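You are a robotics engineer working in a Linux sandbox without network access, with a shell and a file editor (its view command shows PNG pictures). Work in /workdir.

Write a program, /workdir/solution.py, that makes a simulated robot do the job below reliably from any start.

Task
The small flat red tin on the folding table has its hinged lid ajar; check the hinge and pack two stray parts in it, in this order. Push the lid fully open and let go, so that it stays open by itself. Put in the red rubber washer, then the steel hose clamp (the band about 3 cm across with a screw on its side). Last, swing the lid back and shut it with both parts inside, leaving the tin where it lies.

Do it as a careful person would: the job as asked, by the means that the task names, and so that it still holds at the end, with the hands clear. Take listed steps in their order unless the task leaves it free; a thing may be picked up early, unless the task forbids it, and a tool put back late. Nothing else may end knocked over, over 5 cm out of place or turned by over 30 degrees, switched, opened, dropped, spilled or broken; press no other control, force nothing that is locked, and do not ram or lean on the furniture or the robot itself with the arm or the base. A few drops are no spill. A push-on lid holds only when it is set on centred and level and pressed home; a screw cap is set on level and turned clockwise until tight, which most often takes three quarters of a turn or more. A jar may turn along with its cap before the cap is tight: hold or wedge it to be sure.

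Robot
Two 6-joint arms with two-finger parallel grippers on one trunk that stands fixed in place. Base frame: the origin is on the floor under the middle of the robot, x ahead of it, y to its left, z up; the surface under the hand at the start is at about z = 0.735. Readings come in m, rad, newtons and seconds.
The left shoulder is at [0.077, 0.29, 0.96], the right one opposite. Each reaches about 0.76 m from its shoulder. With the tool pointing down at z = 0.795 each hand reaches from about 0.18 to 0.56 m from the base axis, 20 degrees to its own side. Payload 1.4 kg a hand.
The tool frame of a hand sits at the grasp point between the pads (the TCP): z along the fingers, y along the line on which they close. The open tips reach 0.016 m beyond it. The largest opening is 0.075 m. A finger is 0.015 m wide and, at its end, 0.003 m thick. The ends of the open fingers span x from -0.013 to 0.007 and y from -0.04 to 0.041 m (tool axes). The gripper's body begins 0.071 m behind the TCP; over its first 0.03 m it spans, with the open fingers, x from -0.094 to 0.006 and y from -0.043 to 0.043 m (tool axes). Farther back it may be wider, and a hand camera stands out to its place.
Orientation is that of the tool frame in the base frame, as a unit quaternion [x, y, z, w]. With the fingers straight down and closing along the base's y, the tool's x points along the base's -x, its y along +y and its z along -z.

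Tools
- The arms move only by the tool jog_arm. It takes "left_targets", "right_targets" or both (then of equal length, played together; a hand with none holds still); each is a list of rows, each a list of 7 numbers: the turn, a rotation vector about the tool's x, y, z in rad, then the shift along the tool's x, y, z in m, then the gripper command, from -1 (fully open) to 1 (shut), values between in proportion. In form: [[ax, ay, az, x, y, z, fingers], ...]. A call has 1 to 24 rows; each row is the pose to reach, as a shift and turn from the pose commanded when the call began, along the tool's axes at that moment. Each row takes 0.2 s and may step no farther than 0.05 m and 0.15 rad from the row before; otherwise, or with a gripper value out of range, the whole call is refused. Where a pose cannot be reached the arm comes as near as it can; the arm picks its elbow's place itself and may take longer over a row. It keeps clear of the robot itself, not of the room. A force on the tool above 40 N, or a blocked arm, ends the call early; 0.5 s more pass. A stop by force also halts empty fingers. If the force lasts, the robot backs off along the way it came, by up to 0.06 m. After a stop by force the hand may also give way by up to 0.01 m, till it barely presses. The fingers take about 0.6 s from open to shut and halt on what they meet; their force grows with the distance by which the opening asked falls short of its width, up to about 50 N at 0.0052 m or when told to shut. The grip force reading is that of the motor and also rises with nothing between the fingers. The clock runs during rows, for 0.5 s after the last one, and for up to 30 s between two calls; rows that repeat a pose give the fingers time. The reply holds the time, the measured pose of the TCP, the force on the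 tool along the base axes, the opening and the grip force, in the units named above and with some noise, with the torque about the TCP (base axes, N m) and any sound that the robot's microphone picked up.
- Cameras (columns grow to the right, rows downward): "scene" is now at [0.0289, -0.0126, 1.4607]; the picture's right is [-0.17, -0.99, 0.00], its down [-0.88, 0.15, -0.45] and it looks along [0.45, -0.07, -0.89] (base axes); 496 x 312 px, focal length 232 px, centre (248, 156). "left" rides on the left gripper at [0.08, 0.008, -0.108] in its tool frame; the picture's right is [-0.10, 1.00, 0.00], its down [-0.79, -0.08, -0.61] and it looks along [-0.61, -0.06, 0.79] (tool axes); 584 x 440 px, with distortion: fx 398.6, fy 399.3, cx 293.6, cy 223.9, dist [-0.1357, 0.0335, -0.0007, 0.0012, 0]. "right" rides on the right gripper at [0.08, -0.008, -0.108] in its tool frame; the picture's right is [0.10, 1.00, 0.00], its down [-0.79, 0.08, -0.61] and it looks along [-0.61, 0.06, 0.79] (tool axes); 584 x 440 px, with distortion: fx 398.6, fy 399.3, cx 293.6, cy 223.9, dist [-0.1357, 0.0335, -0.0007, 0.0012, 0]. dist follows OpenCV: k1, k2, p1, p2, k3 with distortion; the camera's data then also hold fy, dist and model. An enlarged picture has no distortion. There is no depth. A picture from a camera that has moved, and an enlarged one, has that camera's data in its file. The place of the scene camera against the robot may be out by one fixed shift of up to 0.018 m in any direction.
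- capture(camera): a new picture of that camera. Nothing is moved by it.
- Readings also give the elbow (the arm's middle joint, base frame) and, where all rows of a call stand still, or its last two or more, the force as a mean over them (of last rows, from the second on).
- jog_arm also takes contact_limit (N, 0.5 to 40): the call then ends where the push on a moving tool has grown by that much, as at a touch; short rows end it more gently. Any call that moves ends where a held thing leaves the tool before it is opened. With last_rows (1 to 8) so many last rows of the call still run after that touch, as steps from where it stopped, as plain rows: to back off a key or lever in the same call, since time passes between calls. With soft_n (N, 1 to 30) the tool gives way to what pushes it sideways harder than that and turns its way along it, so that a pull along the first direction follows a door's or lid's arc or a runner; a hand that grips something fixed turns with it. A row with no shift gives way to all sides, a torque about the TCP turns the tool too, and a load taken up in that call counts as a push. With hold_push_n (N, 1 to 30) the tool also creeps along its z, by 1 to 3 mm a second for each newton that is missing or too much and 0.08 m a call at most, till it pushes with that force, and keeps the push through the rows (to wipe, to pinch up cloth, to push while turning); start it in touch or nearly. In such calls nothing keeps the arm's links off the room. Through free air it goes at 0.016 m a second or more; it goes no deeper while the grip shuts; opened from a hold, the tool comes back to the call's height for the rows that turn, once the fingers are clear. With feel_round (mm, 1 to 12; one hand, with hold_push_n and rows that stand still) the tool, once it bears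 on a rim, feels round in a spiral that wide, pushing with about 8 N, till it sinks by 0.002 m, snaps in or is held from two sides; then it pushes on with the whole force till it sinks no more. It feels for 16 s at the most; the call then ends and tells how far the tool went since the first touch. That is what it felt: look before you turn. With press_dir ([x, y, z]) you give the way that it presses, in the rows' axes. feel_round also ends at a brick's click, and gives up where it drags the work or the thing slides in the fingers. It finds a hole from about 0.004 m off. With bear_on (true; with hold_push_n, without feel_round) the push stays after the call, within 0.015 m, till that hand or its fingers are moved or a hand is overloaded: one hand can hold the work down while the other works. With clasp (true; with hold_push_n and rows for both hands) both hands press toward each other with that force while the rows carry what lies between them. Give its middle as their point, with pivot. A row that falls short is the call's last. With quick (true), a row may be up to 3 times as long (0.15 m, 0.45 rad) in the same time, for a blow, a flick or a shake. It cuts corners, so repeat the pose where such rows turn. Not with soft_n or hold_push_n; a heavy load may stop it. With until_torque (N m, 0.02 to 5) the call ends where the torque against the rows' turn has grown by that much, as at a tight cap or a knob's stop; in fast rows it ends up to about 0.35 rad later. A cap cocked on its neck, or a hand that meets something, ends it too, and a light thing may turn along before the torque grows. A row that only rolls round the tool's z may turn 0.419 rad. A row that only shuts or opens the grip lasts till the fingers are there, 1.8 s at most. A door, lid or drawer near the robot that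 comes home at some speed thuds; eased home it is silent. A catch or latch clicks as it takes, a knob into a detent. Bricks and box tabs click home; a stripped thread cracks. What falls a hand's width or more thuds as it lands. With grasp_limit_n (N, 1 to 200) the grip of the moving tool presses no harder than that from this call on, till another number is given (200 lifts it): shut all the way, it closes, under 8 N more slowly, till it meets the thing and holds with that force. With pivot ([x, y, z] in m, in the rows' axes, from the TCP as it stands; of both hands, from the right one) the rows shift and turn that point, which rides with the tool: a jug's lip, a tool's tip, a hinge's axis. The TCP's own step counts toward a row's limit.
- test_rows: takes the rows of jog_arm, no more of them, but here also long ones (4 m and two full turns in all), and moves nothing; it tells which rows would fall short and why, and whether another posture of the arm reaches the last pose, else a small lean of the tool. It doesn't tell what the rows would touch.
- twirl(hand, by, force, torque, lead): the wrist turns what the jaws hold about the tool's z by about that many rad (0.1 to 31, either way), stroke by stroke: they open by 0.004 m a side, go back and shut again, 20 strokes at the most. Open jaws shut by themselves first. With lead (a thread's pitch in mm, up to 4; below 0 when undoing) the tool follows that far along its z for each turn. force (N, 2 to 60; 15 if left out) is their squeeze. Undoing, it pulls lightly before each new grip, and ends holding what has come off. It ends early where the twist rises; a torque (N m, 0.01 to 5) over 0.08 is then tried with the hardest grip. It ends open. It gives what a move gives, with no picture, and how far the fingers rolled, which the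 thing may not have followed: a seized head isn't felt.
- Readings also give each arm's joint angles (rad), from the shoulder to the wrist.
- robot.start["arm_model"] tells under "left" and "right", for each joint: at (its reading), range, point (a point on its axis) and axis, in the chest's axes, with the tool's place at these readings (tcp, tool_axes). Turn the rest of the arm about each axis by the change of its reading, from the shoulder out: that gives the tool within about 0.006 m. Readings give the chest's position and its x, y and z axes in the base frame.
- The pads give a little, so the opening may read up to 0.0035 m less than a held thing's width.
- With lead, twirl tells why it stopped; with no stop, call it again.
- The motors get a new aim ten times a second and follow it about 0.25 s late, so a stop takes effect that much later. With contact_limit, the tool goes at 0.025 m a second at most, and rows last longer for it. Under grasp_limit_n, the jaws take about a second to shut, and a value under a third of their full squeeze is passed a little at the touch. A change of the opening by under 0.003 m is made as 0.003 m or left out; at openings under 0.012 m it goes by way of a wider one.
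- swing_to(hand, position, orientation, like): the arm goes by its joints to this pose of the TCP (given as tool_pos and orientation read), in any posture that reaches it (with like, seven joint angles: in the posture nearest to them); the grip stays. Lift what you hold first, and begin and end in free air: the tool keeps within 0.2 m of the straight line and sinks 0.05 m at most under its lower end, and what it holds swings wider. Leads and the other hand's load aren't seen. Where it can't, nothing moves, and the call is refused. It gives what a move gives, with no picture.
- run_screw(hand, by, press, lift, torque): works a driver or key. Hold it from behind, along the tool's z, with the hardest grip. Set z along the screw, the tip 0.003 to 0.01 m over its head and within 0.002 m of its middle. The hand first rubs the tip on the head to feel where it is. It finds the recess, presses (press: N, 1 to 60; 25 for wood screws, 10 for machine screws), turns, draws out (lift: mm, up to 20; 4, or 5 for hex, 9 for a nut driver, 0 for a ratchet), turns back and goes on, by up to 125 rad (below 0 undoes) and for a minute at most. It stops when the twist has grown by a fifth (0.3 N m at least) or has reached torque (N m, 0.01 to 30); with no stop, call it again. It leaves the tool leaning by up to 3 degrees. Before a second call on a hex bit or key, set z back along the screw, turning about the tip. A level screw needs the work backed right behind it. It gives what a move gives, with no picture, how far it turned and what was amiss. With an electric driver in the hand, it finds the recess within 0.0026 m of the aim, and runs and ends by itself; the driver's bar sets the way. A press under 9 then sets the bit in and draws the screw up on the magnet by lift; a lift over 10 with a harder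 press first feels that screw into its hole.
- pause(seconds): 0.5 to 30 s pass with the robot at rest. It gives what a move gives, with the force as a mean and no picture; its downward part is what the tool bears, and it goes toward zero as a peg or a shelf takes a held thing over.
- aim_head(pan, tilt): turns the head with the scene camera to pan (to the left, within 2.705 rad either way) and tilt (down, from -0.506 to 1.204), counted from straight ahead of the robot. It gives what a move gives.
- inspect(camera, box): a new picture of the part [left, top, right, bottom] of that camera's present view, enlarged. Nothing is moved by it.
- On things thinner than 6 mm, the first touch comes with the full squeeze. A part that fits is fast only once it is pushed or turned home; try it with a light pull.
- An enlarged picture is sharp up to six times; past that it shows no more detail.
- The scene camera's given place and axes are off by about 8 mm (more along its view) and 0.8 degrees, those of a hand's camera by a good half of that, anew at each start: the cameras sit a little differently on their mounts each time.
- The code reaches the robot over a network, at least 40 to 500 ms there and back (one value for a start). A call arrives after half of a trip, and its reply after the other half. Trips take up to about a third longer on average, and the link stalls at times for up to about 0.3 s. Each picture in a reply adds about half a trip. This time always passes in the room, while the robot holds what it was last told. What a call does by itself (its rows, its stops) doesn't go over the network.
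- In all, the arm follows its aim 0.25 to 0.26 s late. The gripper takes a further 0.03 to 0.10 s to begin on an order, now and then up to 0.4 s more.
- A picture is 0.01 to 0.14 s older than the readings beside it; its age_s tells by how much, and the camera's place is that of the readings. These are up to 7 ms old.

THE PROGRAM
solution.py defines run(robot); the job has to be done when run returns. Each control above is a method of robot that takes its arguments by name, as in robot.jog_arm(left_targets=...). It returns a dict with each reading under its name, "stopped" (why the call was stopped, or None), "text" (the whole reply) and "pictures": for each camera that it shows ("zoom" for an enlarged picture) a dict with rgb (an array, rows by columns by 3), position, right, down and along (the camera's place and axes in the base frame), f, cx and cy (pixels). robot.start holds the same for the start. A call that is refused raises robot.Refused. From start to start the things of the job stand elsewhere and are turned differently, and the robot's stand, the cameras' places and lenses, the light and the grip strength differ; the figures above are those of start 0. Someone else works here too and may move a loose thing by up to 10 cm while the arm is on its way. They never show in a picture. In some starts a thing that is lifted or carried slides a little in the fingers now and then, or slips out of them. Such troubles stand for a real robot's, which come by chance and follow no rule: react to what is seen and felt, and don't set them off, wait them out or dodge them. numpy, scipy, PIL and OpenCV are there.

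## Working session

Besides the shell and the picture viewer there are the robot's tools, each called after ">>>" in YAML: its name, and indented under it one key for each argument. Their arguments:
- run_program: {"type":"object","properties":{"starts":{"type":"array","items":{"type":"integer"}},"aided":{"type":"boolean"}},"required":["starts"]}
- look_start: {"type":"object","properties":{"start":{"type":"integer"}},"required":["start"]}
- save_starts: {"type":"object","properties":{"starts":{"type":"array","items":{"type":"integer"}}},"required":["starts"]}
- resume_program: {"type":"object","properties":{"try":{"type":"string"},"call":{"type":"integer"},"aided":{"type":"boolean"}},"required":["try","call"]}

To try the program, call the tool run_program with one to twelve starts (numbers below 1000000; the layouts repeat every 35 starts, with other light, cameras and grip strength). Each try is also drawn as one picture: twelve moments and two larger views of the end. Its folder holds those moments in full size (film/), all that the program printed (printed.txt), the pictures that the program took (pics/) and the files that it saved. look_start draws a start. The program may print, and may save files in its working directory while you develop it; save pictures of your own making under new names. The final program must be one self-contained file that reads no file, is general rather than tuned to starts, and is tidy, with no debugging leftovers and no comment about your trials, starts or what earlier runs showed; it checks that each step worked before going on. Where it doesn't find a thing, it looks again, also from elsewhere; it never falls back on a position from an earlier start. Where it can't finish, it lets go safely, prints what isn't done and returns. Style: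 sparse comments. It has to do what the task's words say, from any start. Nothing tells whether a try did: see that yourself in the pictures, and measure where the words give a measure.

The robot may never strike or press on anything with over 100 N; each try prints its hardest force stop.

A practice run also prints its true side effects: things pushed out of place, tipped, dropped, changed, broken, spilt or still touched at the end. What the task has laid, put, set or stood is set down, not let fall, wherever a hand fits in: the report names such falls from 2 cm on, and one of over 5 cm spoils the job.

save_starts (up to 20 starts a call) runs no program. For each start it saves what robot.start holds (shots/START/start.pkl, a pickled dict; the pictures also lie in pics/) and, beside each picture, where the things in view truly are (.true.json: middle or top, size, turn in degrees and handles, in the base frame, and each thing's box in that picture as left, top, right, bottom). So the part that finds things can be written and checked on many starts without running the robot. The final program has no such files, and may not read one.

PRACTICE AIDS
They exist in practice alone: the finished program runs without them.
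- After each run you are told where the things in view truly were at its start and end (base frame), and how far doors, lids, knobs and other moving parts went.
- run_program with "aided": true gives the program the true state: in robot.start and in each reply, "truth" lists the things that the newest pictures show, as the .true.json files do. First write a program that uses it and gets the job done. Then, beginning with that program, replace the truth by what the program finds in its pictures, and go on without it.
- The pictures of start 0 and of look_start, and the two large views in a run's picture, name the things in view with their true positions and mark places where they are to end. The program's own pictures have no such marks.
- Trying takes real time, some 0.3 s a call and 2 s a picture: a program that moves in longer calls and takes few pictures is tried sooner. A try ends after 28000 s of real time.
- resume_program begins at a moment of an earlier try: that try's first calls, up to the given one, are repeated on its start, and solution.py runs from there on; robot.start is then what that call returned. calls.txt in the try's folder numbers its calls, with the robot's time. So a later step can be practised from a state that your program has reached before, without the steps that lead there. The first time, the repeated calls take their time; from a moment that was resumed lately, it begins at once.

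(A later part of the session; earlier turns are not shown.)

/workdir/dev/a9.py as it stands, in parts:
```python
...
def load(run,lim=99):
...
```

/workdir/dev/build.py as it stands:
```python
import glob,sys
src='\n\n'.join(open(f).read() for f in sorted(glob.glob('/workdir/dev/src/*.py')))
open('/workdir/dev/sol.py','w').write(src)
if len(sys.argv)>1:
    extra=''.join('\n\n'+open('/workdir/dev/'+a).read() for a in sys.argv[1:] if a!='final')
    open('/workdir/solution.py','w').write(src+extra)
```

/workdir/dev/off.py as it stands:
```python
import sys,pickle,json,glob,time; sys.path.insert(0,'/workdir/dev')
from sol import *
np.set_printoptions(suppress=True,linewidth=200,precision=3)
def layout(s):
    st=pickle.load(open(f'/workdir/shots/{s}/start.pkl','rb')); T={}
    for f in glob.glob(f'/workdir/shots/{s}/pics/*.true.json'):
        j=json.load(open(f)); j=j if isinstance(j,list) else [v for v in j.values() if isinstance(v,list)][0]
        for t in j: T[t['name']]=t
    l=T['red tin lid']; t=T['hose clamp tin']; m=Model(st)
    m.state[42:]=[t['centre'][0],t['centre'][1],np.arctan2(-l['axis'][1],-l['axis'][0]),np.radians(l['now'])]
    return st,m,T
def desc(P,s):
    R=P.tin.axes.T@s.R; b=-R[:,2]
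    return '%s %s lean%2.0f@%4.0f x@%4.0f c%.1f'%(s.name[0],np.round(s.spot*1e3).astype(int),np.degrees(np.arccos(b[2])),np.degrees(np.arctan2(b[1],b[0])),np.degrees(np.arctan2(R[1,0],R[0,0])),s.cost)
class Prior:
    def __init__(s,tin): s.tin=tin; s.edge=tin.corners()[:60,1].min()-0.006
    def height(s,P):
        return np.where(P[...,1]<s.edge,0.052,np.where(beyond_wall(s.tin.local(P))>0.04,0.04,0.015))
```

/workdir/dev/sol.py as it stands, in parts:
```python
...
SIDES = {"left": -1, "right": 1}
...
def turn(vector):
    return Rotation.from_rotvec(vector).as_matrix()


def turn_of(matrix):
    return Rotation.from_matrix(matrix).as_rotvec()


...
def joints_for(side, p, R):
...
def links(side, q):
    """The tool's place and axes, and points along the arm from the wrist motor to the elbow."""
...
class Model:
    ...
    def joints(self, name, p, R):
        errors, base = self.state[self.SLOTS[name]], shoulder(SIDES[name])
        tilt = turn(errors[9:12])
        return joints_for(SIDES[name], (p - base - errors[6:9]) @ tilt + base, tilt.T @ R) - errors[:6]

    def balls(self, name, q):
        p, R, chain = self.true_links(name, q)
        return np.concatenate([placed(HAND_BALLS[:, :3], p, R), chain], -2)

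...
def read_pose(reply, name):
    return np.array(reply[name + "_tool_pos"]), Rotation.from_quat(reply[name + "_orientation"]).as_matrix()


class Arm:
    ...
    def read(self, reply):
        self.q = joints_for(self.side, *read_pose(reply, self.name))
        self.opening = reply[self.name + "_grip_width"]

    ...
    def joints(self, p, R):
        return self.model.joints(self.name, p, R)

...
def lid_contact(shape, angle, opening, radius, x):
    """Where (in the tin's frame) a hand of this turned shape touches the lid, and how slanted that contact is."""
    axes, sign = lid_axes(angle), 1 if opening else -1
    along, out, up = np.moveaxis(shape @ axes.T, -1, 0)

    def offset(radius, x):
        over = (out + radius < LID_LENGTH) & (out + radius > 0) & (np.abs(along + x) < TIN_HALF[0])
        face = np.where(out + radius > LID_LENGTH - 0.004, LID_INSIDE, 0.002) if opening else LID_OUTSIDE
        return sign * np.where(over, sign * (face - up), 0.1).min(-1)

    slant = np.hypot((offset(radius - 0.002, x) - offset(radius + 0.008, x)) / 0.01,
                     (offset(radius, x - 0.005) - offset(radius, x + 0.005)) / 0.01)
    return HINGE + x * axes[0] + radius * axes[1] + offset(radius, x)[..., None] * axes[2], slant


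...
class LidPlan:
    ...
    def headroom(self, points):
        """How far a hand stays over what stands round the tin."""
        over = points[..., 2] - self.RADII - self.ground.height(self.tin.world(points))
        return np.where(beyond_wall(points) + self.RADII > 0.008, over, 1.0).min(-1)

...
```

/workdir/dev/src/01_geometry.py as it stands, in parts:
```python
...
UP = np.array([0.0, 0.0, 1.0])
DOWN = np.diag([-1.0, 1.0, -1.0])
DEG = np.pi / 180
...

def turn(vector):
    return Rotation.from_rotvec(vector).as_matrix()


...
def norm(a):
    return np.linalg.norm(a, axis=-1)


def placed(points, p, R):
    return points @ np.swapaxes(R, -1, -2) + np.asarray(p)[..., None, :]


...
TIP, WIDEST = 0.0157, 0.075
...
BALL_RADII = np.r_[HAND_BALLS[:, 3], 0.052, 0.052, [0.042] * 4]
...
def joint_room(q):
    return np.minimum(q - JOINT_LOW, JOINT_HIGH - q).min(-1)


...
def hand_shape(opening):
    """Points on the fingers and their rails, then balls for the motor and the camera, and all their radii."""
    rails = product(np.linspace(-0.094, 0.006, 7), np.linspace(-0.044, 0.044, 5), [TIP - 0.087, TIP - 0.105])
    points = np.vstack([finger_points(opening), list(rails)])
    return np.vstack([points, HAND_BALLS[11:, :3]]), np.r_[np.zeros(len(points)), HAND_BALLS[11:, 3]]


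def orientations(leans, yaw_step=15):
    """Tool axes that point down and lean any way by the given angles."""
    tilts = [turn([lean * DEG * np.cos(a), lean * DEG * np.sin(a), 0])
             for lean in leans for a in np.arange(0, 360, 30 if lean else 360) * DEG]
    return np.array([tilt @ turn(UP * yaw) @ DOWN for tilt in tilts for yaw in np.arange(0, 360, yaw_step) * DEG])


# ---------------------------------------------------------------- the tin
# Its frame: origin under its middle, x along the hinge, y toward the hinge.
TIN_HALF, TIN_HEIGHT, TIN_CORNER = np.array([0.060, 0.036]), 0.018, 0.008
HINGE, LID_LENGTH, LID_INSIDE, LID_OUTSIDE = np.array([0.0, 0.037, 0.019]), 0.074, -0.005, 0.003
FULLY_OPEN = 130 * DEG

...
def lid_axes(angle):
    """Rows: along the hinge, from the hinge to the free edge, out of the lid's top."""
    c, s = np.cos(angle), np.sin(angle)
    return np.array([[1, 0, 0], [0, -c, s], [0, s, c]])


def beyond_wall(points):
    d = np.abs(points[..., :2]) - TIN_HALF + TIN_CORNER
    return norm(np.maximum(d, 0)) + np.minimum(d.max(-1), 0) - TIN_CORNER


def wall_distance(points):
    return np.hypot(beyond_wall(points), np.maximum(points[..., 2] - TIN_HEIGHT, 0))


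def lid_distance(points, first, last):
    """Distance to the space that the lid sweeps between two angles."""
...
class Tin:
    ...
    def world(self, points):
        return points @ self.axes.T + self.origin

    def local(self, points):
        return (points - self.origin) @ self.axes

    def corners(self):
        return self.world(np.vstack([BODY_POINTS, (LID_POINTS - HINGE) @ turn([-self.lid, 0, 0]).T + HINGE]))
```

View /workdir/dev/v.png

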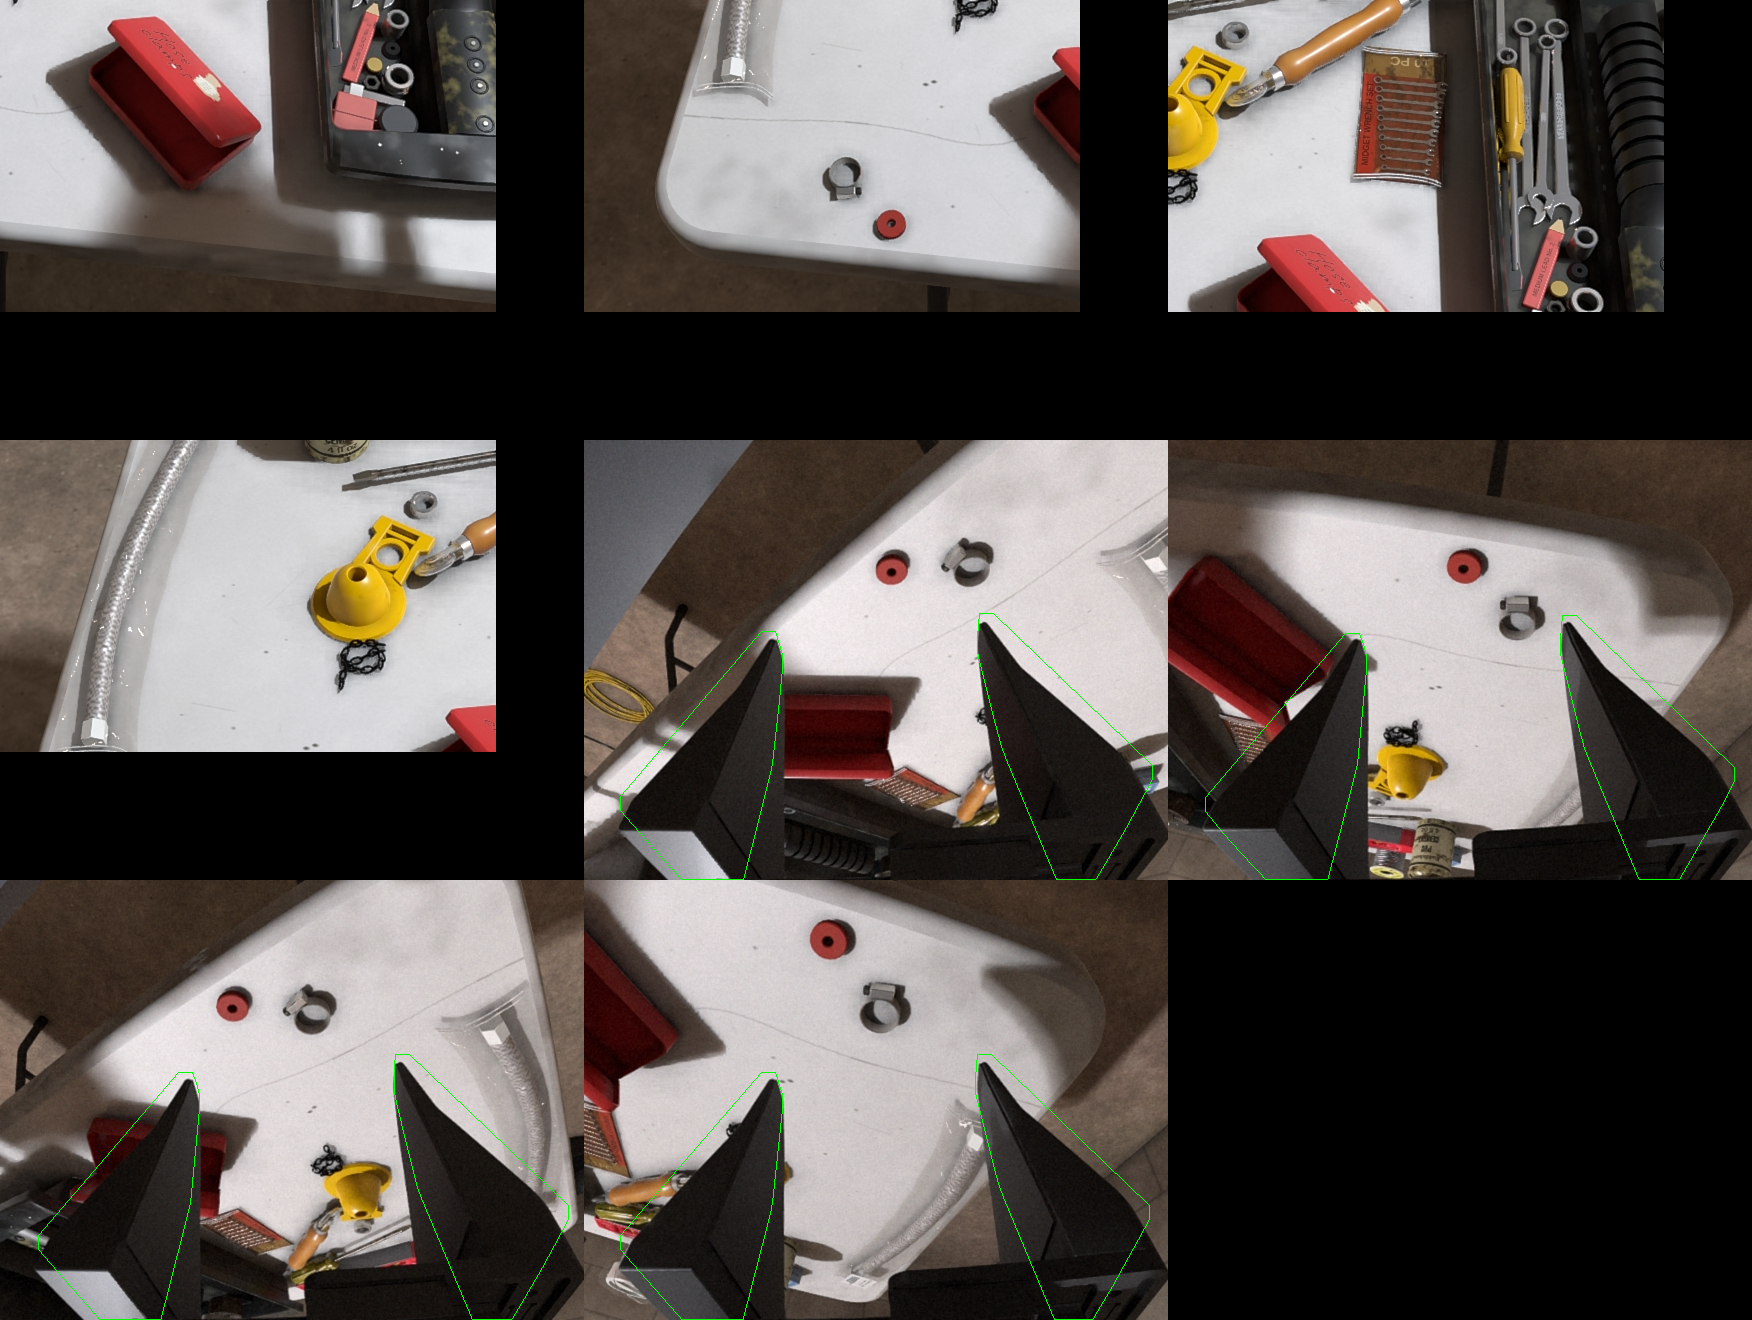

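```bash
cd /workdir; cat > dev/c1.py <<'E'
from off import *
for run in ['013_start4','013_start5']:
    log=pickle.load(open(f'/workdir/runs/{run}/rec.pkl','rb'))
    cmd={n:read_pose(log[0][2],n) for n in SIDES}
    hist=[]
    for i,(n,k,o) in enumerate(log):
        if n!='jog_arm': continue
        for a in SIDES:
            if a+'_targets' in k:
                row=np.array(k[a+'_targets'][-1]); p,R=cmd[a]; cmd[a]=(p+R@row[3:6],R@turn(row[:3]))
                qc=joints_for(SIDES[a],*cmd[a]); q=joints_for(SIDES[a],*read_pose(o,a))
                F=np.array(o[a+'_force']); Tq=np.array(o[a+'_torque'])
                p0,R0,_=links(SIDES[a],q); J=np.zeros((6,6))
                for j in range(6):
                    p1,R1,_=links(SIDES[a],q+np.eye(6)[j]*1e-5); J[:3,j]=(p1-p0)/1e-5; J[3:,j]=turn_of(R1@R0.T)/1e-5
                tau=J.T@np.r_[F,Tq]
                hist.append((i,a,len(k[a+'_targets']),qc-q,tau,J,F,p0))
    for h in hist:
        if h[7][2]<0.785: print(run[-1],h[0],h[1][0],h[2],'lag',np.round(h[3]*1e3,1),'tau',np.round(h[4],2),'Jz',np.round(h[5][2],2))
E
python dev/build.py; cd dev; python c1.py
```

```text
4 37 l 4 lag [ 6.3 11.6 -6.7 -9.5 10.1 10. ] tau [ 0.17 -0.43  0.98  0.93 -0.34  0.03] Jz [ 0.   -0.39 -0.2  -0.   -0.1   0.02]
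4 38 l 1 lag [ 4.4 -8.5 -0.8 -1.3  6.7  6.6] tau [-0.52  0.41 -0.46 -0.46  0.25  0.01] Jz [ 0.   -0.39 -0.2  -0.01 -0.09  0.02]
4 39 l 1 lag [ 1.  -9.   2.   0.8  0.4 -1.8] tau [-0.98 -0.28 -1.57 -1.06  0.46  0.  ] Jz [ 0.   -0.39 -0.2  -0.01 -0.09  0.02]
4 40 l 1 lag [  2.2 -10.   -9.   -0.   -2.4  -1.5] tau [ 0.22  0.78  1.11  0.54  0.03 -0.03] Jz [ 0.   -0.39 -0.2  -0.   -0.09  0.02]
4 41 l 1 lag [  1.  -10.6  -2.8  -4.1  -5.   -1.1] tau [-0.14  0.26  0.18  0.07  0.12  0.06] Jz [ 0.   -0.39 -0.2  -0.01 -0.09  0.02]
4 42 l 1 lag [ 3.2 13.3  6.3 -0.  -5.1 -1. ] tau [-0.95 -0.94 -1.4  -0.69  0.25 -0.02] Jz [ 0.   -0.39 -0.2  -0.01 -0.09  0.02]
4 43 l 1 lag [ 0.6 14.1 10.3 -7.7 16.1 -2.2] tau [ 1.04 -0.54  1.11  0.98 -0.62  0.08] Jz [ 0.   -0.39 -0.2  -0.01 -0.1   0.02]
4 44 l 1 lag [ -1.1  22.9   7.7  -2.7  31.6 -10.4] tau [ 0.94 -0.87  1.08  1.06 -0.76  0.14] Jz [ 0.   -0.39 -0.2  -0.01 -0.1   0.03]
4 47 r 5 lag [-4.6  8.  -5.9 -8.9 -3.9 -6.5] tau [ 0.2  -0.65  0.23  0.02  0.25 -0.01] Jz [ 0.   -0.38 -0.24 -0.14  0.07 -0.03]
4 48 r 1 lag [-2.5  5.3  5.3 -4.1  1.5  0. ] tau [ 0.66 -0.32 -0.7  -0.25 -0.3  -0.05] Jz [ 0.   -0.38 -0.23 -0.14  0.07 -0.03]
4 49 r 1 lag [  0.1 -12.    5.3   4.1  -5.7   1.6] tau [ 0.65 -0.17 -1.24 -0.4  -0.41 -0.09] Jz [ 0.   -0.38 -0.23 -0.14  0.07 -0.03]
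4 58 l 3 lag [ -0.7 -18.6  -2.2   1.7  11.1  -3.5] tau [ 0.03  1.08 -0.06 -0.46  0.3  -0.04] Jz [ 0.   -0.39 -0.2  -0.   -0.1   0.02]
4 65 l 5 lag [ -5.8  13.   -4.7 -13.6  -7.8 -10.2] tau [ 0.25 -0.29  0.89  0.5  -0.14 -0.04] Jz [ 0.   -0.4  -0.25 -0.12 -0.01  0.02]
4 66 l 1 lag [-4.3  0.7 -6.  -5.3 -9.1 -5.5] tau [-0.14 -0.15 -0.06  0.01  0.05 -0.04] Jz [ 0.   -0.41 -0.26 -0.13 -0.01  0.02]
4 67 l 1 lag [-3.  17.6  0.7 -8.5 -1.7 -0.9] tau [ 0.18 -0.69  0.69  0.31 -0.15 -0.02] Jz [ 0.   -0.41 -0.25 -0.13 -0.01  0.02]
4 68 l 1 lag [-0.4 21.6  9.7 17.1  4.3 -2.2] tau [-0.01 -1.53 -0.73 -0.44 -0.07  0.11] Jz [ 0.   -0.42 -0.26 -0.13 -0.01  0.02]
4 69 l 1 lag [ 0.1 29.6  7.  38.9  2.3 -2.1] tau [-0.25 -1.87  0.37  0.01 -0.02 -0.  ] Jz [ 0.   -0.42 -0.26 -0.14 -0.01  0.02]
4 80 l 3 lag [ -0.3 -13.8   2.9  15.5   5.   -0.9] tau [-0.14  0.92 -0.51 -0.29  0.11  0.02] Jz [ 0.   -0.41 -0.26 -0.13 -0.01  0.02]
5 38 l 5 lag [ -4.6  12.2  -5.7 -14.3  -7.9  -9.1] tau [-0.13  0.13  1.45  1.04  0.34  0.18] Jz [ 0.   -0.51 -0.3  -0.09  0.08 -0.02]
5 39 l 1 lag [-3.  16.9  3.6 -4.2 -7.3 -3.8] tau [-0.27 -1.34 -1.12 -0.43  0.24 -0.12] Jz [ 0.   -0.51 -0.3  -0.09  0.08 -0.02]
5 40 l 1 lag [-3.3 19.6 -5.7 -0.3 -4.5  0.9] tau [-0.03 -0.97  0.27  0.44  0.35  0.06] Jz [ 0.   -0.51 -0.3  -0.09  0.08 -0.02]
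5 41 l 1 lag [-2.3 24.9  2.4 -1.  -7.8  1.5] tau [-0.81 -0.6   1.8   1.38  0.71  0.2 ] Jz [ 0.   -0.52 -0.3  -0.09  0.08 -0.03]
5 51 l 3 lag [ -2.4 -16.1   3.6   7.2  -4.    1.8] tau [ 0.58  0.5  -0.81 -0.74 -0.45 -0.04] Jz [ 0.   -0.51 -0.3  -0.09  0.08 -0.02]
5 59 r 5 lag [ 2.  14.   1.5  0.6 -4.6 10.6] tau [ 0.46 -0.49  0.06  0.33 -0.2   0.  ] Jz [ 0.   -0.42 -0.21  0.02 -0.08  0.02]
5 60 r 1 lag [ 3.4 12.1 -8.1  9.   2.4 10.2] tau [ 0.13  0.31  1.02  0.82 -0.04 -0.08] Jz [ 0.   -0.42 -0.2   0.03 -0.08  0.02]
5 61 r 1 lag [  1.7  -2.4   6.9 -10.8   0.3   6.8] tau [ 0.29  1.23  1.92  1.22  0.07 -0.12] Jz [ 0.   -0.42 -0.2   0.03 -0.08  0.02]
5 62 r 1 lag [-0.5 -7.2  8.1 -4.5 -1.4  2.1] tau [-0.3  -0.58 -1.24 -0.89  0.1   0.05] Jz [ 0.   -0.42 -0.2   0.03 -0.08  0.02]
5 63 r 1 lag [ 1.7 -5.6  1.7  0.6 -1.3  1.1] tau [-0.22  0.26 -0.59 -0.71  0.17 -0.  ] Jz [ 0.   -0.42 -0.2   0.03 -0.08  0.02]
5 64 r 1 lag [-1.  14.9  0.8 -6.6 -3.2  1.1] tau [ 0.24 -0.71  0.23  0.63 -0.21  0.05] Jz [ 0.   -0.42 -0.2   0.03 -0.08  0.02]
5 65 r 1 lag [  1.4  23.6  11.  -19.6   5.    1.9] tau [-0.07 -1.27  0.24  0.91 -0.24  0.03] Jz [ 0.   -0.42 -0.2   0.03 -0.08  0.02]
5 66 r 1 lag [ -0.6  35.9   6.4 -24.8   4.6   0.1] tau [ 0.6  -1.65  0.79  1.66 -0.52  0.08] Jz [ 0.   -0.42 -0.2   0.03 -0.08  0.02]
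5 80 r 3 lag [  1.6 -26.    6.9  -6.6  10.1  -3. ] tau [-0.07  1.52  0.84  0.01  0.22 -0.06] Jz [ 0.   -0.42 -0.2   0.03 -0.08  0.02]
```

```bash
cd /workdir; cp -r dev/src dev/src_v1; python - <<'E'
import re
p='dev/src/01_geometry.py'; s=open(p).read()
a=s.index('def orientations('); b=s.index('# ---------------------------------------------------------------- the tin')
s=s[:a]+'''def leaning(settings):
    """Tool axes from rows that begin with the lean about x and y and the turn about the vertical."""
    return turn(settings[..., :3] * [1, 1, 0]) @ turn(settings[..., :3] * UP) @ DOWN


'''+s[b:]
s=s.replace('''def turn(vector):
    return Rotation.from_rotvec(vector).as_matrix()
''','''def turn(vector):
    return Rotation.from_rotvec(np.reshape(vector, (-1, 3))).as_matrix().reshape(*np.shape(vector), 3)
''')
open(p,'w').write(s)
E
cat > dev/src/04_plan.py <<'E'
# ---------------------------------------------------------------- planning the work on the lid

def shortfall(value, least, wanted):
    """A cost that is 0 from the wanted value up, 1 at the least, and steep under it."""
    lack = np.maximum(wanted - value, 0) / (wanted - least)
    return lack**2 + 30 * np.maximum(lack - 1, 0)


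def lid_contact(shape, angle, opening, radius, x):
    """Where (in the tin's frame) a hand of this turned shape touches the lid, and how slanted that contact is."""
    axes, sign = lid_axes(angle), 1 if opening else -1
    along, out, up = np.moveaxis(shape @ axes.T, -1, 0)

    def offset(radius, x):
        over = (out + radius < LID_LENGTH) & (out + radius > 0) & (np.abs(along + x) < TIN_HALF[0])
        face = np.where(out + radius > LID_LENGTH - 0.004, LID_INSIDE, 0.002) if opening else LID_OUTSIDE
        return sign * np.where(over, sign * (face - up), 0.1).min(-1, keepdims=True)

    slant = np.hypot((offset(radius - 0.002, x) - offset(radius + 0.008, x)) / 0.01,
                     (offset(radius, x - 0.005) - offset(radius, x + 0.005)) / 0.01)
    return HINGE + x * axes[0] + radius * axes[1] + offset(radius, x) * axes[2], slant[..., 0]


class LidPlan:
    """Searches for a way to push the lid to an angle with one hand while, if need be, the other holds the tin down.

    A push is a row of lean, turn, place along the hinge, and the share of the lid's turn that the hand follows.
    A hold is a row of lean, turn, and the fingertips' place on the tin.
    """
    POINTS, RADII = hand_shape(0.0)
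    EDGES = np.vstack([np.linspace([a, s * 0.0028, 0], end, count) for a, b in [(0.0065, 0.0065), (-0.0042, -0.0306)]
                       for s in (-1, 1) for end, count in [([b, s * 0.0085, -0.03], 32), ([0.0011, s * 0.0028, 0], 6),
                                                           ([a, 0, 0], 3)]])
    PUSHES = np.array([[-0.9, -0.9, -7, -0.045, 0.0], [0.9, 0.9, 7, 0.045, 0.6]])
    HOLDS = np.array([[-0.9, -0.9, -7, -0.062, -0.038], [0.9, 0.9, 7, 0.062, 0.0]])

    def __init__(self, model, ground, last, contents=()):
        self.model, self.ground, self.contents = model, ground, contents
        self.first, self.last, self.opening = model.tin.lid, last, last > model.tin.lid
        self.random = np.random.default_rng(0)

    def shape(self, R):
        return placed(self.POINTS - TIP * UP, np.zeros(3), self.model.tin.axes.T @ R)

    def headroom(self, points):
        """How far a hand stays over what stands round the tin."""
        over = points[..., 2] - self.RADII - self.ground.height(self.model.tin.world(points))
        return np.where(beyond_wall(points) + self.RADII > 0.008, over, 1.0).min(-1)

    def touching(self, push, angle, gap=0.0):
        """The tool's pose when the fingers touch the lid at this angle, or are a gap short of it; and the slant."""
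        tin = self.model.tin
        R = turn(tin.axes[:, 0] * push[..., 4:] * ((self.first + self.last) / 2 - angle)) @ leaning(push)
        radii = ([45, 72, 105], [0.057, 0.062, 0.059]) if self.opening else ([40, 100], [0.052, 0.059])
        tip, slant = lid_contact(self.shape(R)[..., self.RADII == 0, :], angle, self.opening,
                                 np.interp(angle / DEG, *radii), push[..., 3:4])
        return tin.world(tip + lid_axes(angle)[2] * (-gap if self.opening else gap)) - TIP * R[..., 2], R, slant

    def resting(self, hold):
        """The tool's pose when the fingers are lowered onto the tin, and how slanted that contact is."""
        tin, R, spot = self.model.tin, leaning(hold), hold[..., [3, 4, 4]] * [1, 1, 0]
        edges = placed(self.EDGES, spot, tin.axes.T @ R)

        def height(x, y):
            on_rim = np.abs(beyond_wall(edges + [x, y, 0]) + 0.0006) < 0.0008
            return (np.where(on_rim, TIN_HEIGHT, 0.001) - edges[..., 2]).max(-1)

        z = height(0, 0)
        slant = np.max([np.abs(height(*step) - z) / 0.003 for step in [(0.003, 0), (-0.003, 0), (0, 0.003), (0, -0.003)]], 0)
        return tin.world(spot + z[..., None] * UP) - TIP * R[..., 2], R, slant

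    def rate_holds(self, name, holds):
        tin = self.model.tin
        p, R, slant = self.resting(holds)
        p = np.array([p, p + 0.01 * UP - 0.035 * R[..., 2], p + 0.01 * UP - BACK_OFF * R[..., 2]])
        points, q = tin.local(placed(self.POINTS, p[:2], R)), self.model.joints(name, p, R)
        last = self.last if self.opening else self.last - 6 * DEG
        lid = (lid_distance(points, self.first, last) - self.RADII).min((0, 2))
        cost = (1.7 * shortfall(-slant, -0.75, 0) + (points[0, :, 0, 2] > 0.008) + shortfall(lid, 0.004, 0.012)
                + shortfall(self.headroom(points[0]), 0.0, 0.012) + shortfall(joint_room(q).min(0), 0.03, 0.2))
        for part in self.contents:
            cost += shortfall(norm(points[0] - part.in_tin).min(-1) - part.reach, 0.003, 0.01)
        return cost, q[0]

    def rate_pushes(self, name, pushes):
        angles = np.r_[self.first, np.linspace(self.first, self.last, 4)]
        poses = [self.touching(pushes, angle, gap) for angle, gap in zip(angles, [LEAD_IN, 0, 0, 0, 0])]
        p, R, slants = map(np.array, zip(*poses))
        points, bulky = self.model.tin.local(placed(self.POINTS, p, R)), self.RADII > 0
        backed = self.model.joints(name, p[[0, -1]] - BACK_OFF * R[[0, -1], ..., 2], R[[0, -1]])
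        q = np.vstack([self.model.joints(name, p, R), backed])
        bulk = np.min([(lid_distance(at[:, bulky], angle, angle) - self.RADII[bulky]).min(-1)
                       for at, angle in zip(points, angles)], 0)
        cost = (slants.max(0) ** 2 + shortfall(bulk, 0.005, 0.015) + shortfall(joint_room(q).min(0), 0.03, 0.2)
                + shortfall(self.headroom(points).min(0), 0.0, 0.015) + 0.3 * (pushes[:, 3] / 0.044) ** 2 + pushes[:, 4] ** 2
                + shortfall((wall_distance(points) - self.RADII).min((0, 2)), 0.002, 0.003))
        lifted = backed + 0.25 * np.array([0, -1, 0, 1, 0, 0])
        return cost, np.swapaxes(np.vstack([q[[0, 2, 3, 4]], lifted]), 0, 1)

    def some(self, name, bounds, rate):
        """The better ones of many random rows that the arm can take up."""
        rows = self.random.uniform(*bounds, (12000, 5))
        rows = rows[joint_room(self.model.joints(name, self.model.tin.origin + 0.04 * UP, leaning(rows))) > -0.15][:2500]
        return rows[np.argsort(rate(name, rows)[0])[:250]] if len(rows) else bounds

    def varied(self, rows, bounds, scale):
        steps = self.random.normal(0, scale, (12, *rows.shape)) * np.minimum(bounds[1] - bounds[0], 3)
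        return np.clip(np.vstack([rows, *(rows + steps * self.random.uniform(0, 1, steps.shape))]), *bounds)

    def alone(self, name):
        pushes = self.some(name, self.PUSHES, self.rate_pushes)
        for scale in (0.1, 0.05, 0.02):
            pushes = self.varied(pushes[:12], self.PUSHES, scale)
            cost = self.rate_pushes(name, pushes)[0]
            pushes = pushes[cost.argsort()]
        return cost.min(), name, pushes[0], None, None

    def together(self, pusher, holder):
        pushes, holds = self.some(pusher, self.PUSHES, self.rate_pushes), self.some(holder, self.HOLDS, self.rate_holds)
        for scale in (0.15, 0.12, 0.1, 0.08, 0.06, 0.04, 0.03, 0.02):
            push_cost, moving = self.rate_pushes(pusher, pushes)
            hold_cost, still = self.rate_holds(holder, holds)
            moving = self.model.balls(pusher, moving).reshape(-1, 3)
            gaps = [((cdist(balls, moving) - BALL_RADII[:, None]).min(0).reshape(len(pushes), -1, len(BALL_RADII))
                     - BALL_RADII).min((1, 2)) for balls in self.model.balls(holder, still)]
            cost = (hold_cost[:, None] + push_cost + 2 * shortfall(np.array(gaps), 0.012, 0.04)
                    + ((holds[:, 3:4] - pushes[:, 3]) / 0.06) ** 2)
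            best = cost.min(1).argsort()[:10]
            holds = self.varied(holds[best], self.HOLDS, scale)
            pushes = self.varied(pushes[cost.argmin(1)[best]], self.PUSHES, scale)
        return cost.min(), pusher, pushes[0], holder, holds[0]

    def best(self):
        if self.opening or self.last > 0:
            return min(self.together("left", "right"), self.together("right", "left"), key=lambda plan: plan[0])
        return min(map(self.alone, SIDES), key=lambda plan: plan[0])
E
sed -i 's/^FULLY_OPEN = 130 \* DEG/FULLY_OPEN = 130 * DEG\nBACK_OFF, LEAD_IN = 0.06, 0.012/' dev/src/01_geometry.py
python - <<'E'
s=open('/workdir/dev/off.py').read()
a=s.index('def desc')
s=s[:a]+'''def desc(tin,name,row):
    if row is None: return '-'
    R=tin.axes.T@leaning(row); b=-R[:,2]
    return '%s %s lean%2.0f@%4.0f x@%4.0f'%(name[0],np.round(row[3:]*1e3).astype(int),np.degrees(np.arccos(b[2])),np.degrees(np.arctan2(b[1],b[0])),np.degrees(np.arctan2(R[1,0],R[0,0])))
class Prior:
    def __init__(s,tin): s.tin=tin; s.edge=tin.corners()[:60,1].min()-0.006
    def height(s,P):
        return np.where(P[...,1]<s.edge,0.046,np.where(beyond_wall(s.tin.local(P))>0.04,0.04,0.015))
'''
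open('/workdir/dev/off.py','w').write(s)
E
cat > dev/t3.py <<'E'
from off import *
for s in map(int,sys.argv[1:]):
    st,m,T=layout(s); o='%2d yaw%5.0f'%(s,np.degrees(m.tin.yaw))
    for a,b in [(45,130),(130,55),(55,0)]:
        m.state[45]=a*DEG
        t=time.time(); P=LidPlan(m,Prior(m.tin),b*DEG); c,pn,pu,hn,ho=P.best()
        o+=' | %.1f H %s P %s %.0fs'%(c,desc(m.tin,hn,ho),desc(m.tin,pn,pu),time.time()-t)
    print(o,flush=True)
E
python dev/build.py; cd dev; export OMP_NUM_THREADS=1; (python t3.py 0 4 14 > o1.txt &  python t3.py 5 20 2 > o2.txt; wait); cat o1.txt o2.txt
```

```text
 0 yaw   -4 | 4.9 H l [-59 -13] lean48@ 141 x@  58 P r [-4 68] lean49@ -84 x@-176 10s | 1.6 H r [-59 -21] lean30@-135 x@ -50 P l [-35   0] lean52@  90 x@-180 10s | 0.0 H - P l [0 0] lean40@ 169 x@-145 3s
 4 yaw -135 | 1.8 H l [-53 -33] lean36@-157 x@ -72 P r [-11  89] lean48@ -38 x@  15 10s | 0.4 H l [  0 -15] lean35@ -60 x@   8 P r [-15   8] lean53@  62 x@ -28 10s | 0.0 H - P l [0 0] lean35@-133 x@ -92 4s
14 yaw -161 | 1.8 H l [-47 -33] lean33@-134 x@ -47 P r [ -4 188] lean46@   8 x@  86 10s | 0.7 H l [  6 -15] lean36@ -56 x@  12 P r [-7  0] lean51@  84 x@  -5 10s | 0.0 H - P r [0 0] lean21@ -12 x@ -54 3s
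 5 yaw   -5 | 3.4 H l [-58 -11] lean46@ 153 x@  68 P r [-11 110] lean27@ -62 x@-172 10s | 1.7 H r [-56 -27] lean23@-129 x@ 170 P l [-35   9] lean52@  93 x@-177 10s | 0.0 H - P l [0 0] lean32@ 174 x@-162 3s
20 yaw  177 | 2.0 H l [-25 -33] lean40@-119 x@ -31 P r [18 28] lean37@   8 x@ 108 10s | 0.7 H l [ 28 -14] lean35@ -63 x@  10 P r [10  0] lean52@  93 x@   2 10s | 0.0 H - P r [0 0] lean13@  97 x@  30 3s
 2 yaw   -5 | 3.4 H l [-58 -11] lean46@ 153 x@  68 P r [-11 110] lean27@ -62 x@-172 10s | 1.7 H r [-56 -27] lean23@-129 x@ 170 P l [-35   9] lean52@  93 x@-177 10s | 0.0 H - P l [0 0] lean32@ 174 x@-162 3s
```

```bash
cd /workdir/dev; export OMP_NUM_THREADS=1; (python t3.py 1 3 6 7 8 9 10 11 12 13 15 16 17 18 19 > o1.txt &  python t3.py 21 22 23 24 25 26 27 28 29 30 31 32 33 34 > o2.txt; wait); cat o1.txt o2.txt | sed 's/ [0-9]*s//g' | cut -c1-175
```

```text
 1 yaw    6 | 4.0 H l [-54 -15] lean47@ 169 x@ 103 P r [-12 135] lean39@ -63 x@-166 | 1.5 H r [ 57 -27] lean23@ -82 x@-167 P l [33  4] lean50@  90 x@-180 | 0.0 H - P r [0 0] l
 3 yaw   -5 | 3.5 H l [-58 -24] lean36@ 154 x@  63 P r [-12 204] lean39@ -56 x@-160 | 1.4 H r [-54 -31] lean34@-157 x@ -70 P l [-31  54] lean52@  89 x@ 179 | 0.0 H - P r [0 0]
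 6 yaw    9 | 3.2 H l [-60 -24] lean47@ 135 x@  53 P r [-13  28] lean30@ -62 x@ 178 | 1.5 H r [ 57 -22] lean25@ -87 x@-171 P l [30  0] lean52@  91 x@-179 | 0.0 H - P l [0 0] l
 7 yaw -119 | 1.8 H l [-52 -33] lean36@-151 x@ -67 P r [ -8 178] lean40@   7 x@  77 | 0.4 H l [-14 -14] lean36@-118 x@ 171 P r [ 0 16] lean54@  48 x@ -42 | 0.0 H - P r [0 0] l
 8 yaw    5 | 3.6 H l [-58 -16] lean47@ 149 x@  65 P r [-4 42] lean40@ -74 x@-171 | 1.6 H r [ 58 -22] lean25@ -89 x@-173 P l [30  2] lean50@  93 x@-178 | 0.0 H - P l [0 0] lea
 9 yaw  -19 | 2.6 H l [-56 -35] lean46@ 159 x@  80 P r [-9  0] lean35@ -59 x@-173 | 0.6 H r [-30 -15] lean35@-123 x@ 175 P l [-18   0] lean52@ 103 x@-167 | 0.0 H - P l [0 0] l
10 yaw -142 | 1.8 H l [-52 -33] lean32@-146 x@ -58 P r [-10 307] lean47@  -1 x@  63 | 0.4 H l [ -9 -14] lean36@ -63 x@   6 P r [-24   7] lean51@  73 x@ -15 | 0.0 H - P r [0 0]
11 yaw  -46 | 2.4 H l [-31 -37] lean38@ 176 x@  88 P r [21 94] lean44@ -33 x@  10 | 0.4 H r [-23 -14] lean36@-122 x@ 172 P l [-8  0] lean54@ 119 x@-151 | 0.0 H - P l [0 0] lea
12 yaw   -5 | 3.4 H l [-58 -11] lean46@ 153 x@  68 P r [-11 110] lean27@ -62 x@-172 | 1.7 H r [-56 -27] lean23@-129 x@ 170 P l [-35   9] lean52@  93 x@-177 | 0.0 H - P l [0 0]
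13 yaw   14 | 3.5 H r [-58 -15] lean34@-166 x@ -75 P l [ 8 31] lean 6@  86 x@  94 | 1.2 H r [ 15 -35] lean16@ -50 x@ 171 P l [4 6] lean54@  94 x@-176 | 0.0 H - P l [0 0] lean3
15 yaw   -5 | 2.7 H l [-57 -33] lean46@ 153 x@  74 P r [-15  21] lean33@ -59 x@-174 | 1.7 H r [-56 -26] lean22@-123 x@ 169 P l [-33   0] lean52@  91 x@-179 | 0.0 H - P r [0 0]
16 yaw  -16 | 2.7 H l [-57 -36] lean44@ 157 x@  79 P r [-7  0] lean43@ -61 x@-163 | 0.7 H r [-36 -15] lean35@-127 x@ 171 P l [-20   0] lean52@  98 x@-172 | 0.0 H - P l [0 0] l
17 yaw   10 | 5.1 H l [-54  -5] lean49@-174 x@ 114 P r [6 0] lean18@ -94 x@ 139 | 1.4 H r [ 22 -36] lean11@-103 x@ 170 P l [4 0] lean62@ 113 x@-157 | 0.0 H - P l [0 0] lean28@
18 yaw  -69 | 1.8 H l [-54 -32] lean38@-158 x@ -74 P r [-11  51] lean49@ -40 x@  21 | 1.2 H r [-27 -14] lean36@ -58 x@  15 P l [-45  91] lean52@ 162 x@-140 | 0.0 H - P l [0 0]
19 yaw  174 | 2.2 H l [ -1 -33] lean38@-112 x@ -26 P r [43 88] lean29@   5 x@ 128 | 0.7 H l [ 11 -14] lean36@ -61 x@   9 P r [-3  0] lean52@  89 x@  -0 | 0.0 H - P r [0 0] lea
21 yaw -178 | 1.9 H l [-38 -33] lean37@-122 x@ -37 P r [  6 120] lean44@  11 x@  96 | 0.7 H l [ 20 -14] lean35@ -63 x@  10 P r [2 5] lean52@  91 x@   0 | 0.0 H - P l [0 0] lea
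22 yaw  170 | 2.2 H l [  2 -33] lean39@-109 x@ -24 P r [ 45 108] lean29@   7 x@ 130 | 0.7 H l [  9 -14] lean36@ -61 x@   6 P r [-3 28] lean52@  91 x@   1 | 0.0 H - P r [0 0] l
23 yaw -158 | 1.8 H l [-46 -32] lean37@-133 x@ -50 P r [ -3 304] lean51@  -2 x@  69 | 0.7 H l [ 12 -16] lean36@ -55 x@  13 P r [-4  0] lean52@  77 x@ -13 | 0.0 H - P l [0 0] l
24 yaw   -5 | 2.9 H l [-57 -35] lean44@ 147 x@  66 P r [-14 173] lean34@ -61 x@-163 | 1.7 H r [-55 -25] lean24@-123 x@ 168 P l [-31   7] lean52@  90 x@-180 | 0.0 H - P l [0 0]
25 yaw  158 | 2.4 H r [ 54 -38] lean42@  18 x@  93 P l [12  0] lean28@-102 x@  43 | 0.7 H l [ 23 -16] lean34@ -60 x@  11 P r [ 4 26] lean50@  91 x@   1 | 0.0 H - P r [0 0] lea
26 yaw   -5 | 3.0 H l [-58 -20] lean41@ 152 x@  68 P r [-17 157] lean30@ -54 x@-175 | 1.7 H r [-55 -26] lean22@-124 x@ 170 P l [-32   0] lean52@  90 x@ 180 | 0.0 H - P r [0 0]
27 yaw  -31 | 2.5 H l [  4 -37] lean38@ 178 x@  90 P r [45 30] lean46@ -50 x@-139 | 0.5 H r [-31 -12] lean35@-112 x@ 175 P l [-14   0] lean53@ 106 x@-164 | 0.0 H - P l [0 0] l
28 yaw  -90 | 1.8 H l [-49 -33] lean39@-155 x@ -69 P r [-6 36] lean50@ -40 x@  23 | 0.9 H l [ -5 -14] lean36@-119 x@ 169 P r [ 8 86] lean53@  14 x@ -78 | 0.0 H - P r [0 0] lea
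29 yaw    5 | 3.3 H l [-59 -15] lean44@ 150 x@  67 P r [-17  79] lean34@ -62 x@-171 | 1.5 H r [ 58 -23] lean23@ -90 x@ 178 P l [31  4] lean52@  93 x@-178 | 0.0 H - P l [0 0] l
30 yaw   59 | 2.1 H r [-23 -36] lean25@-156 x@ 117 P l [21 28] lean49@  19 x@ 104 | 1.1 H r [ -9 -33] lean23@-126 x@ 146 P l [-4  7] lean51@  91 x@   0 | 0.0 H - P r [0 0] lea
31 yaw  138 | 2.7 H r [ 57 -37] lean44@  34 x@ 114 P l [12  3] lean19@ -84 x@  60 | 0.4 H l [ 21 -16] lean37@ -54 x@  13 P r [8 0] lean44@  75 x@  -6 | 0.0 H - P l [0 0] lean3
32 yaw -176 | 2.3 H l [-12 -33] lean41@-115 x@ -28 P r [28 72] lean37@  12 x@ 113 | 0.7 H l [ 12 -15] lean36@ -60 x@  10 P r [-4  0] lean51@  88 x@  -1 | 0.0 H - P r [0 0] lea
33 yaw   -5 | 2.7 H l [-57 -33] lean46@ 153 x@  74 P r [-15  21] lean33@ -59 x@-174 | 1.7 H r [-56 -26] lean22@-123 x@ 169 P l [-33   0] lean52@  91 x@-179 | 0.0 H - P r [0 0]
34 yaw -156 | 1.8 H l [-39 -33] lean36@-128 x@ -37 P r [ 3 90] lean44@  11 x@  96 | 0.7 H l [ 19 -15] lean36@ -59 x@  12 P r [0 0] lean50@  79 x@ -11 | 0.0 H - P l [0 0] lean3
```

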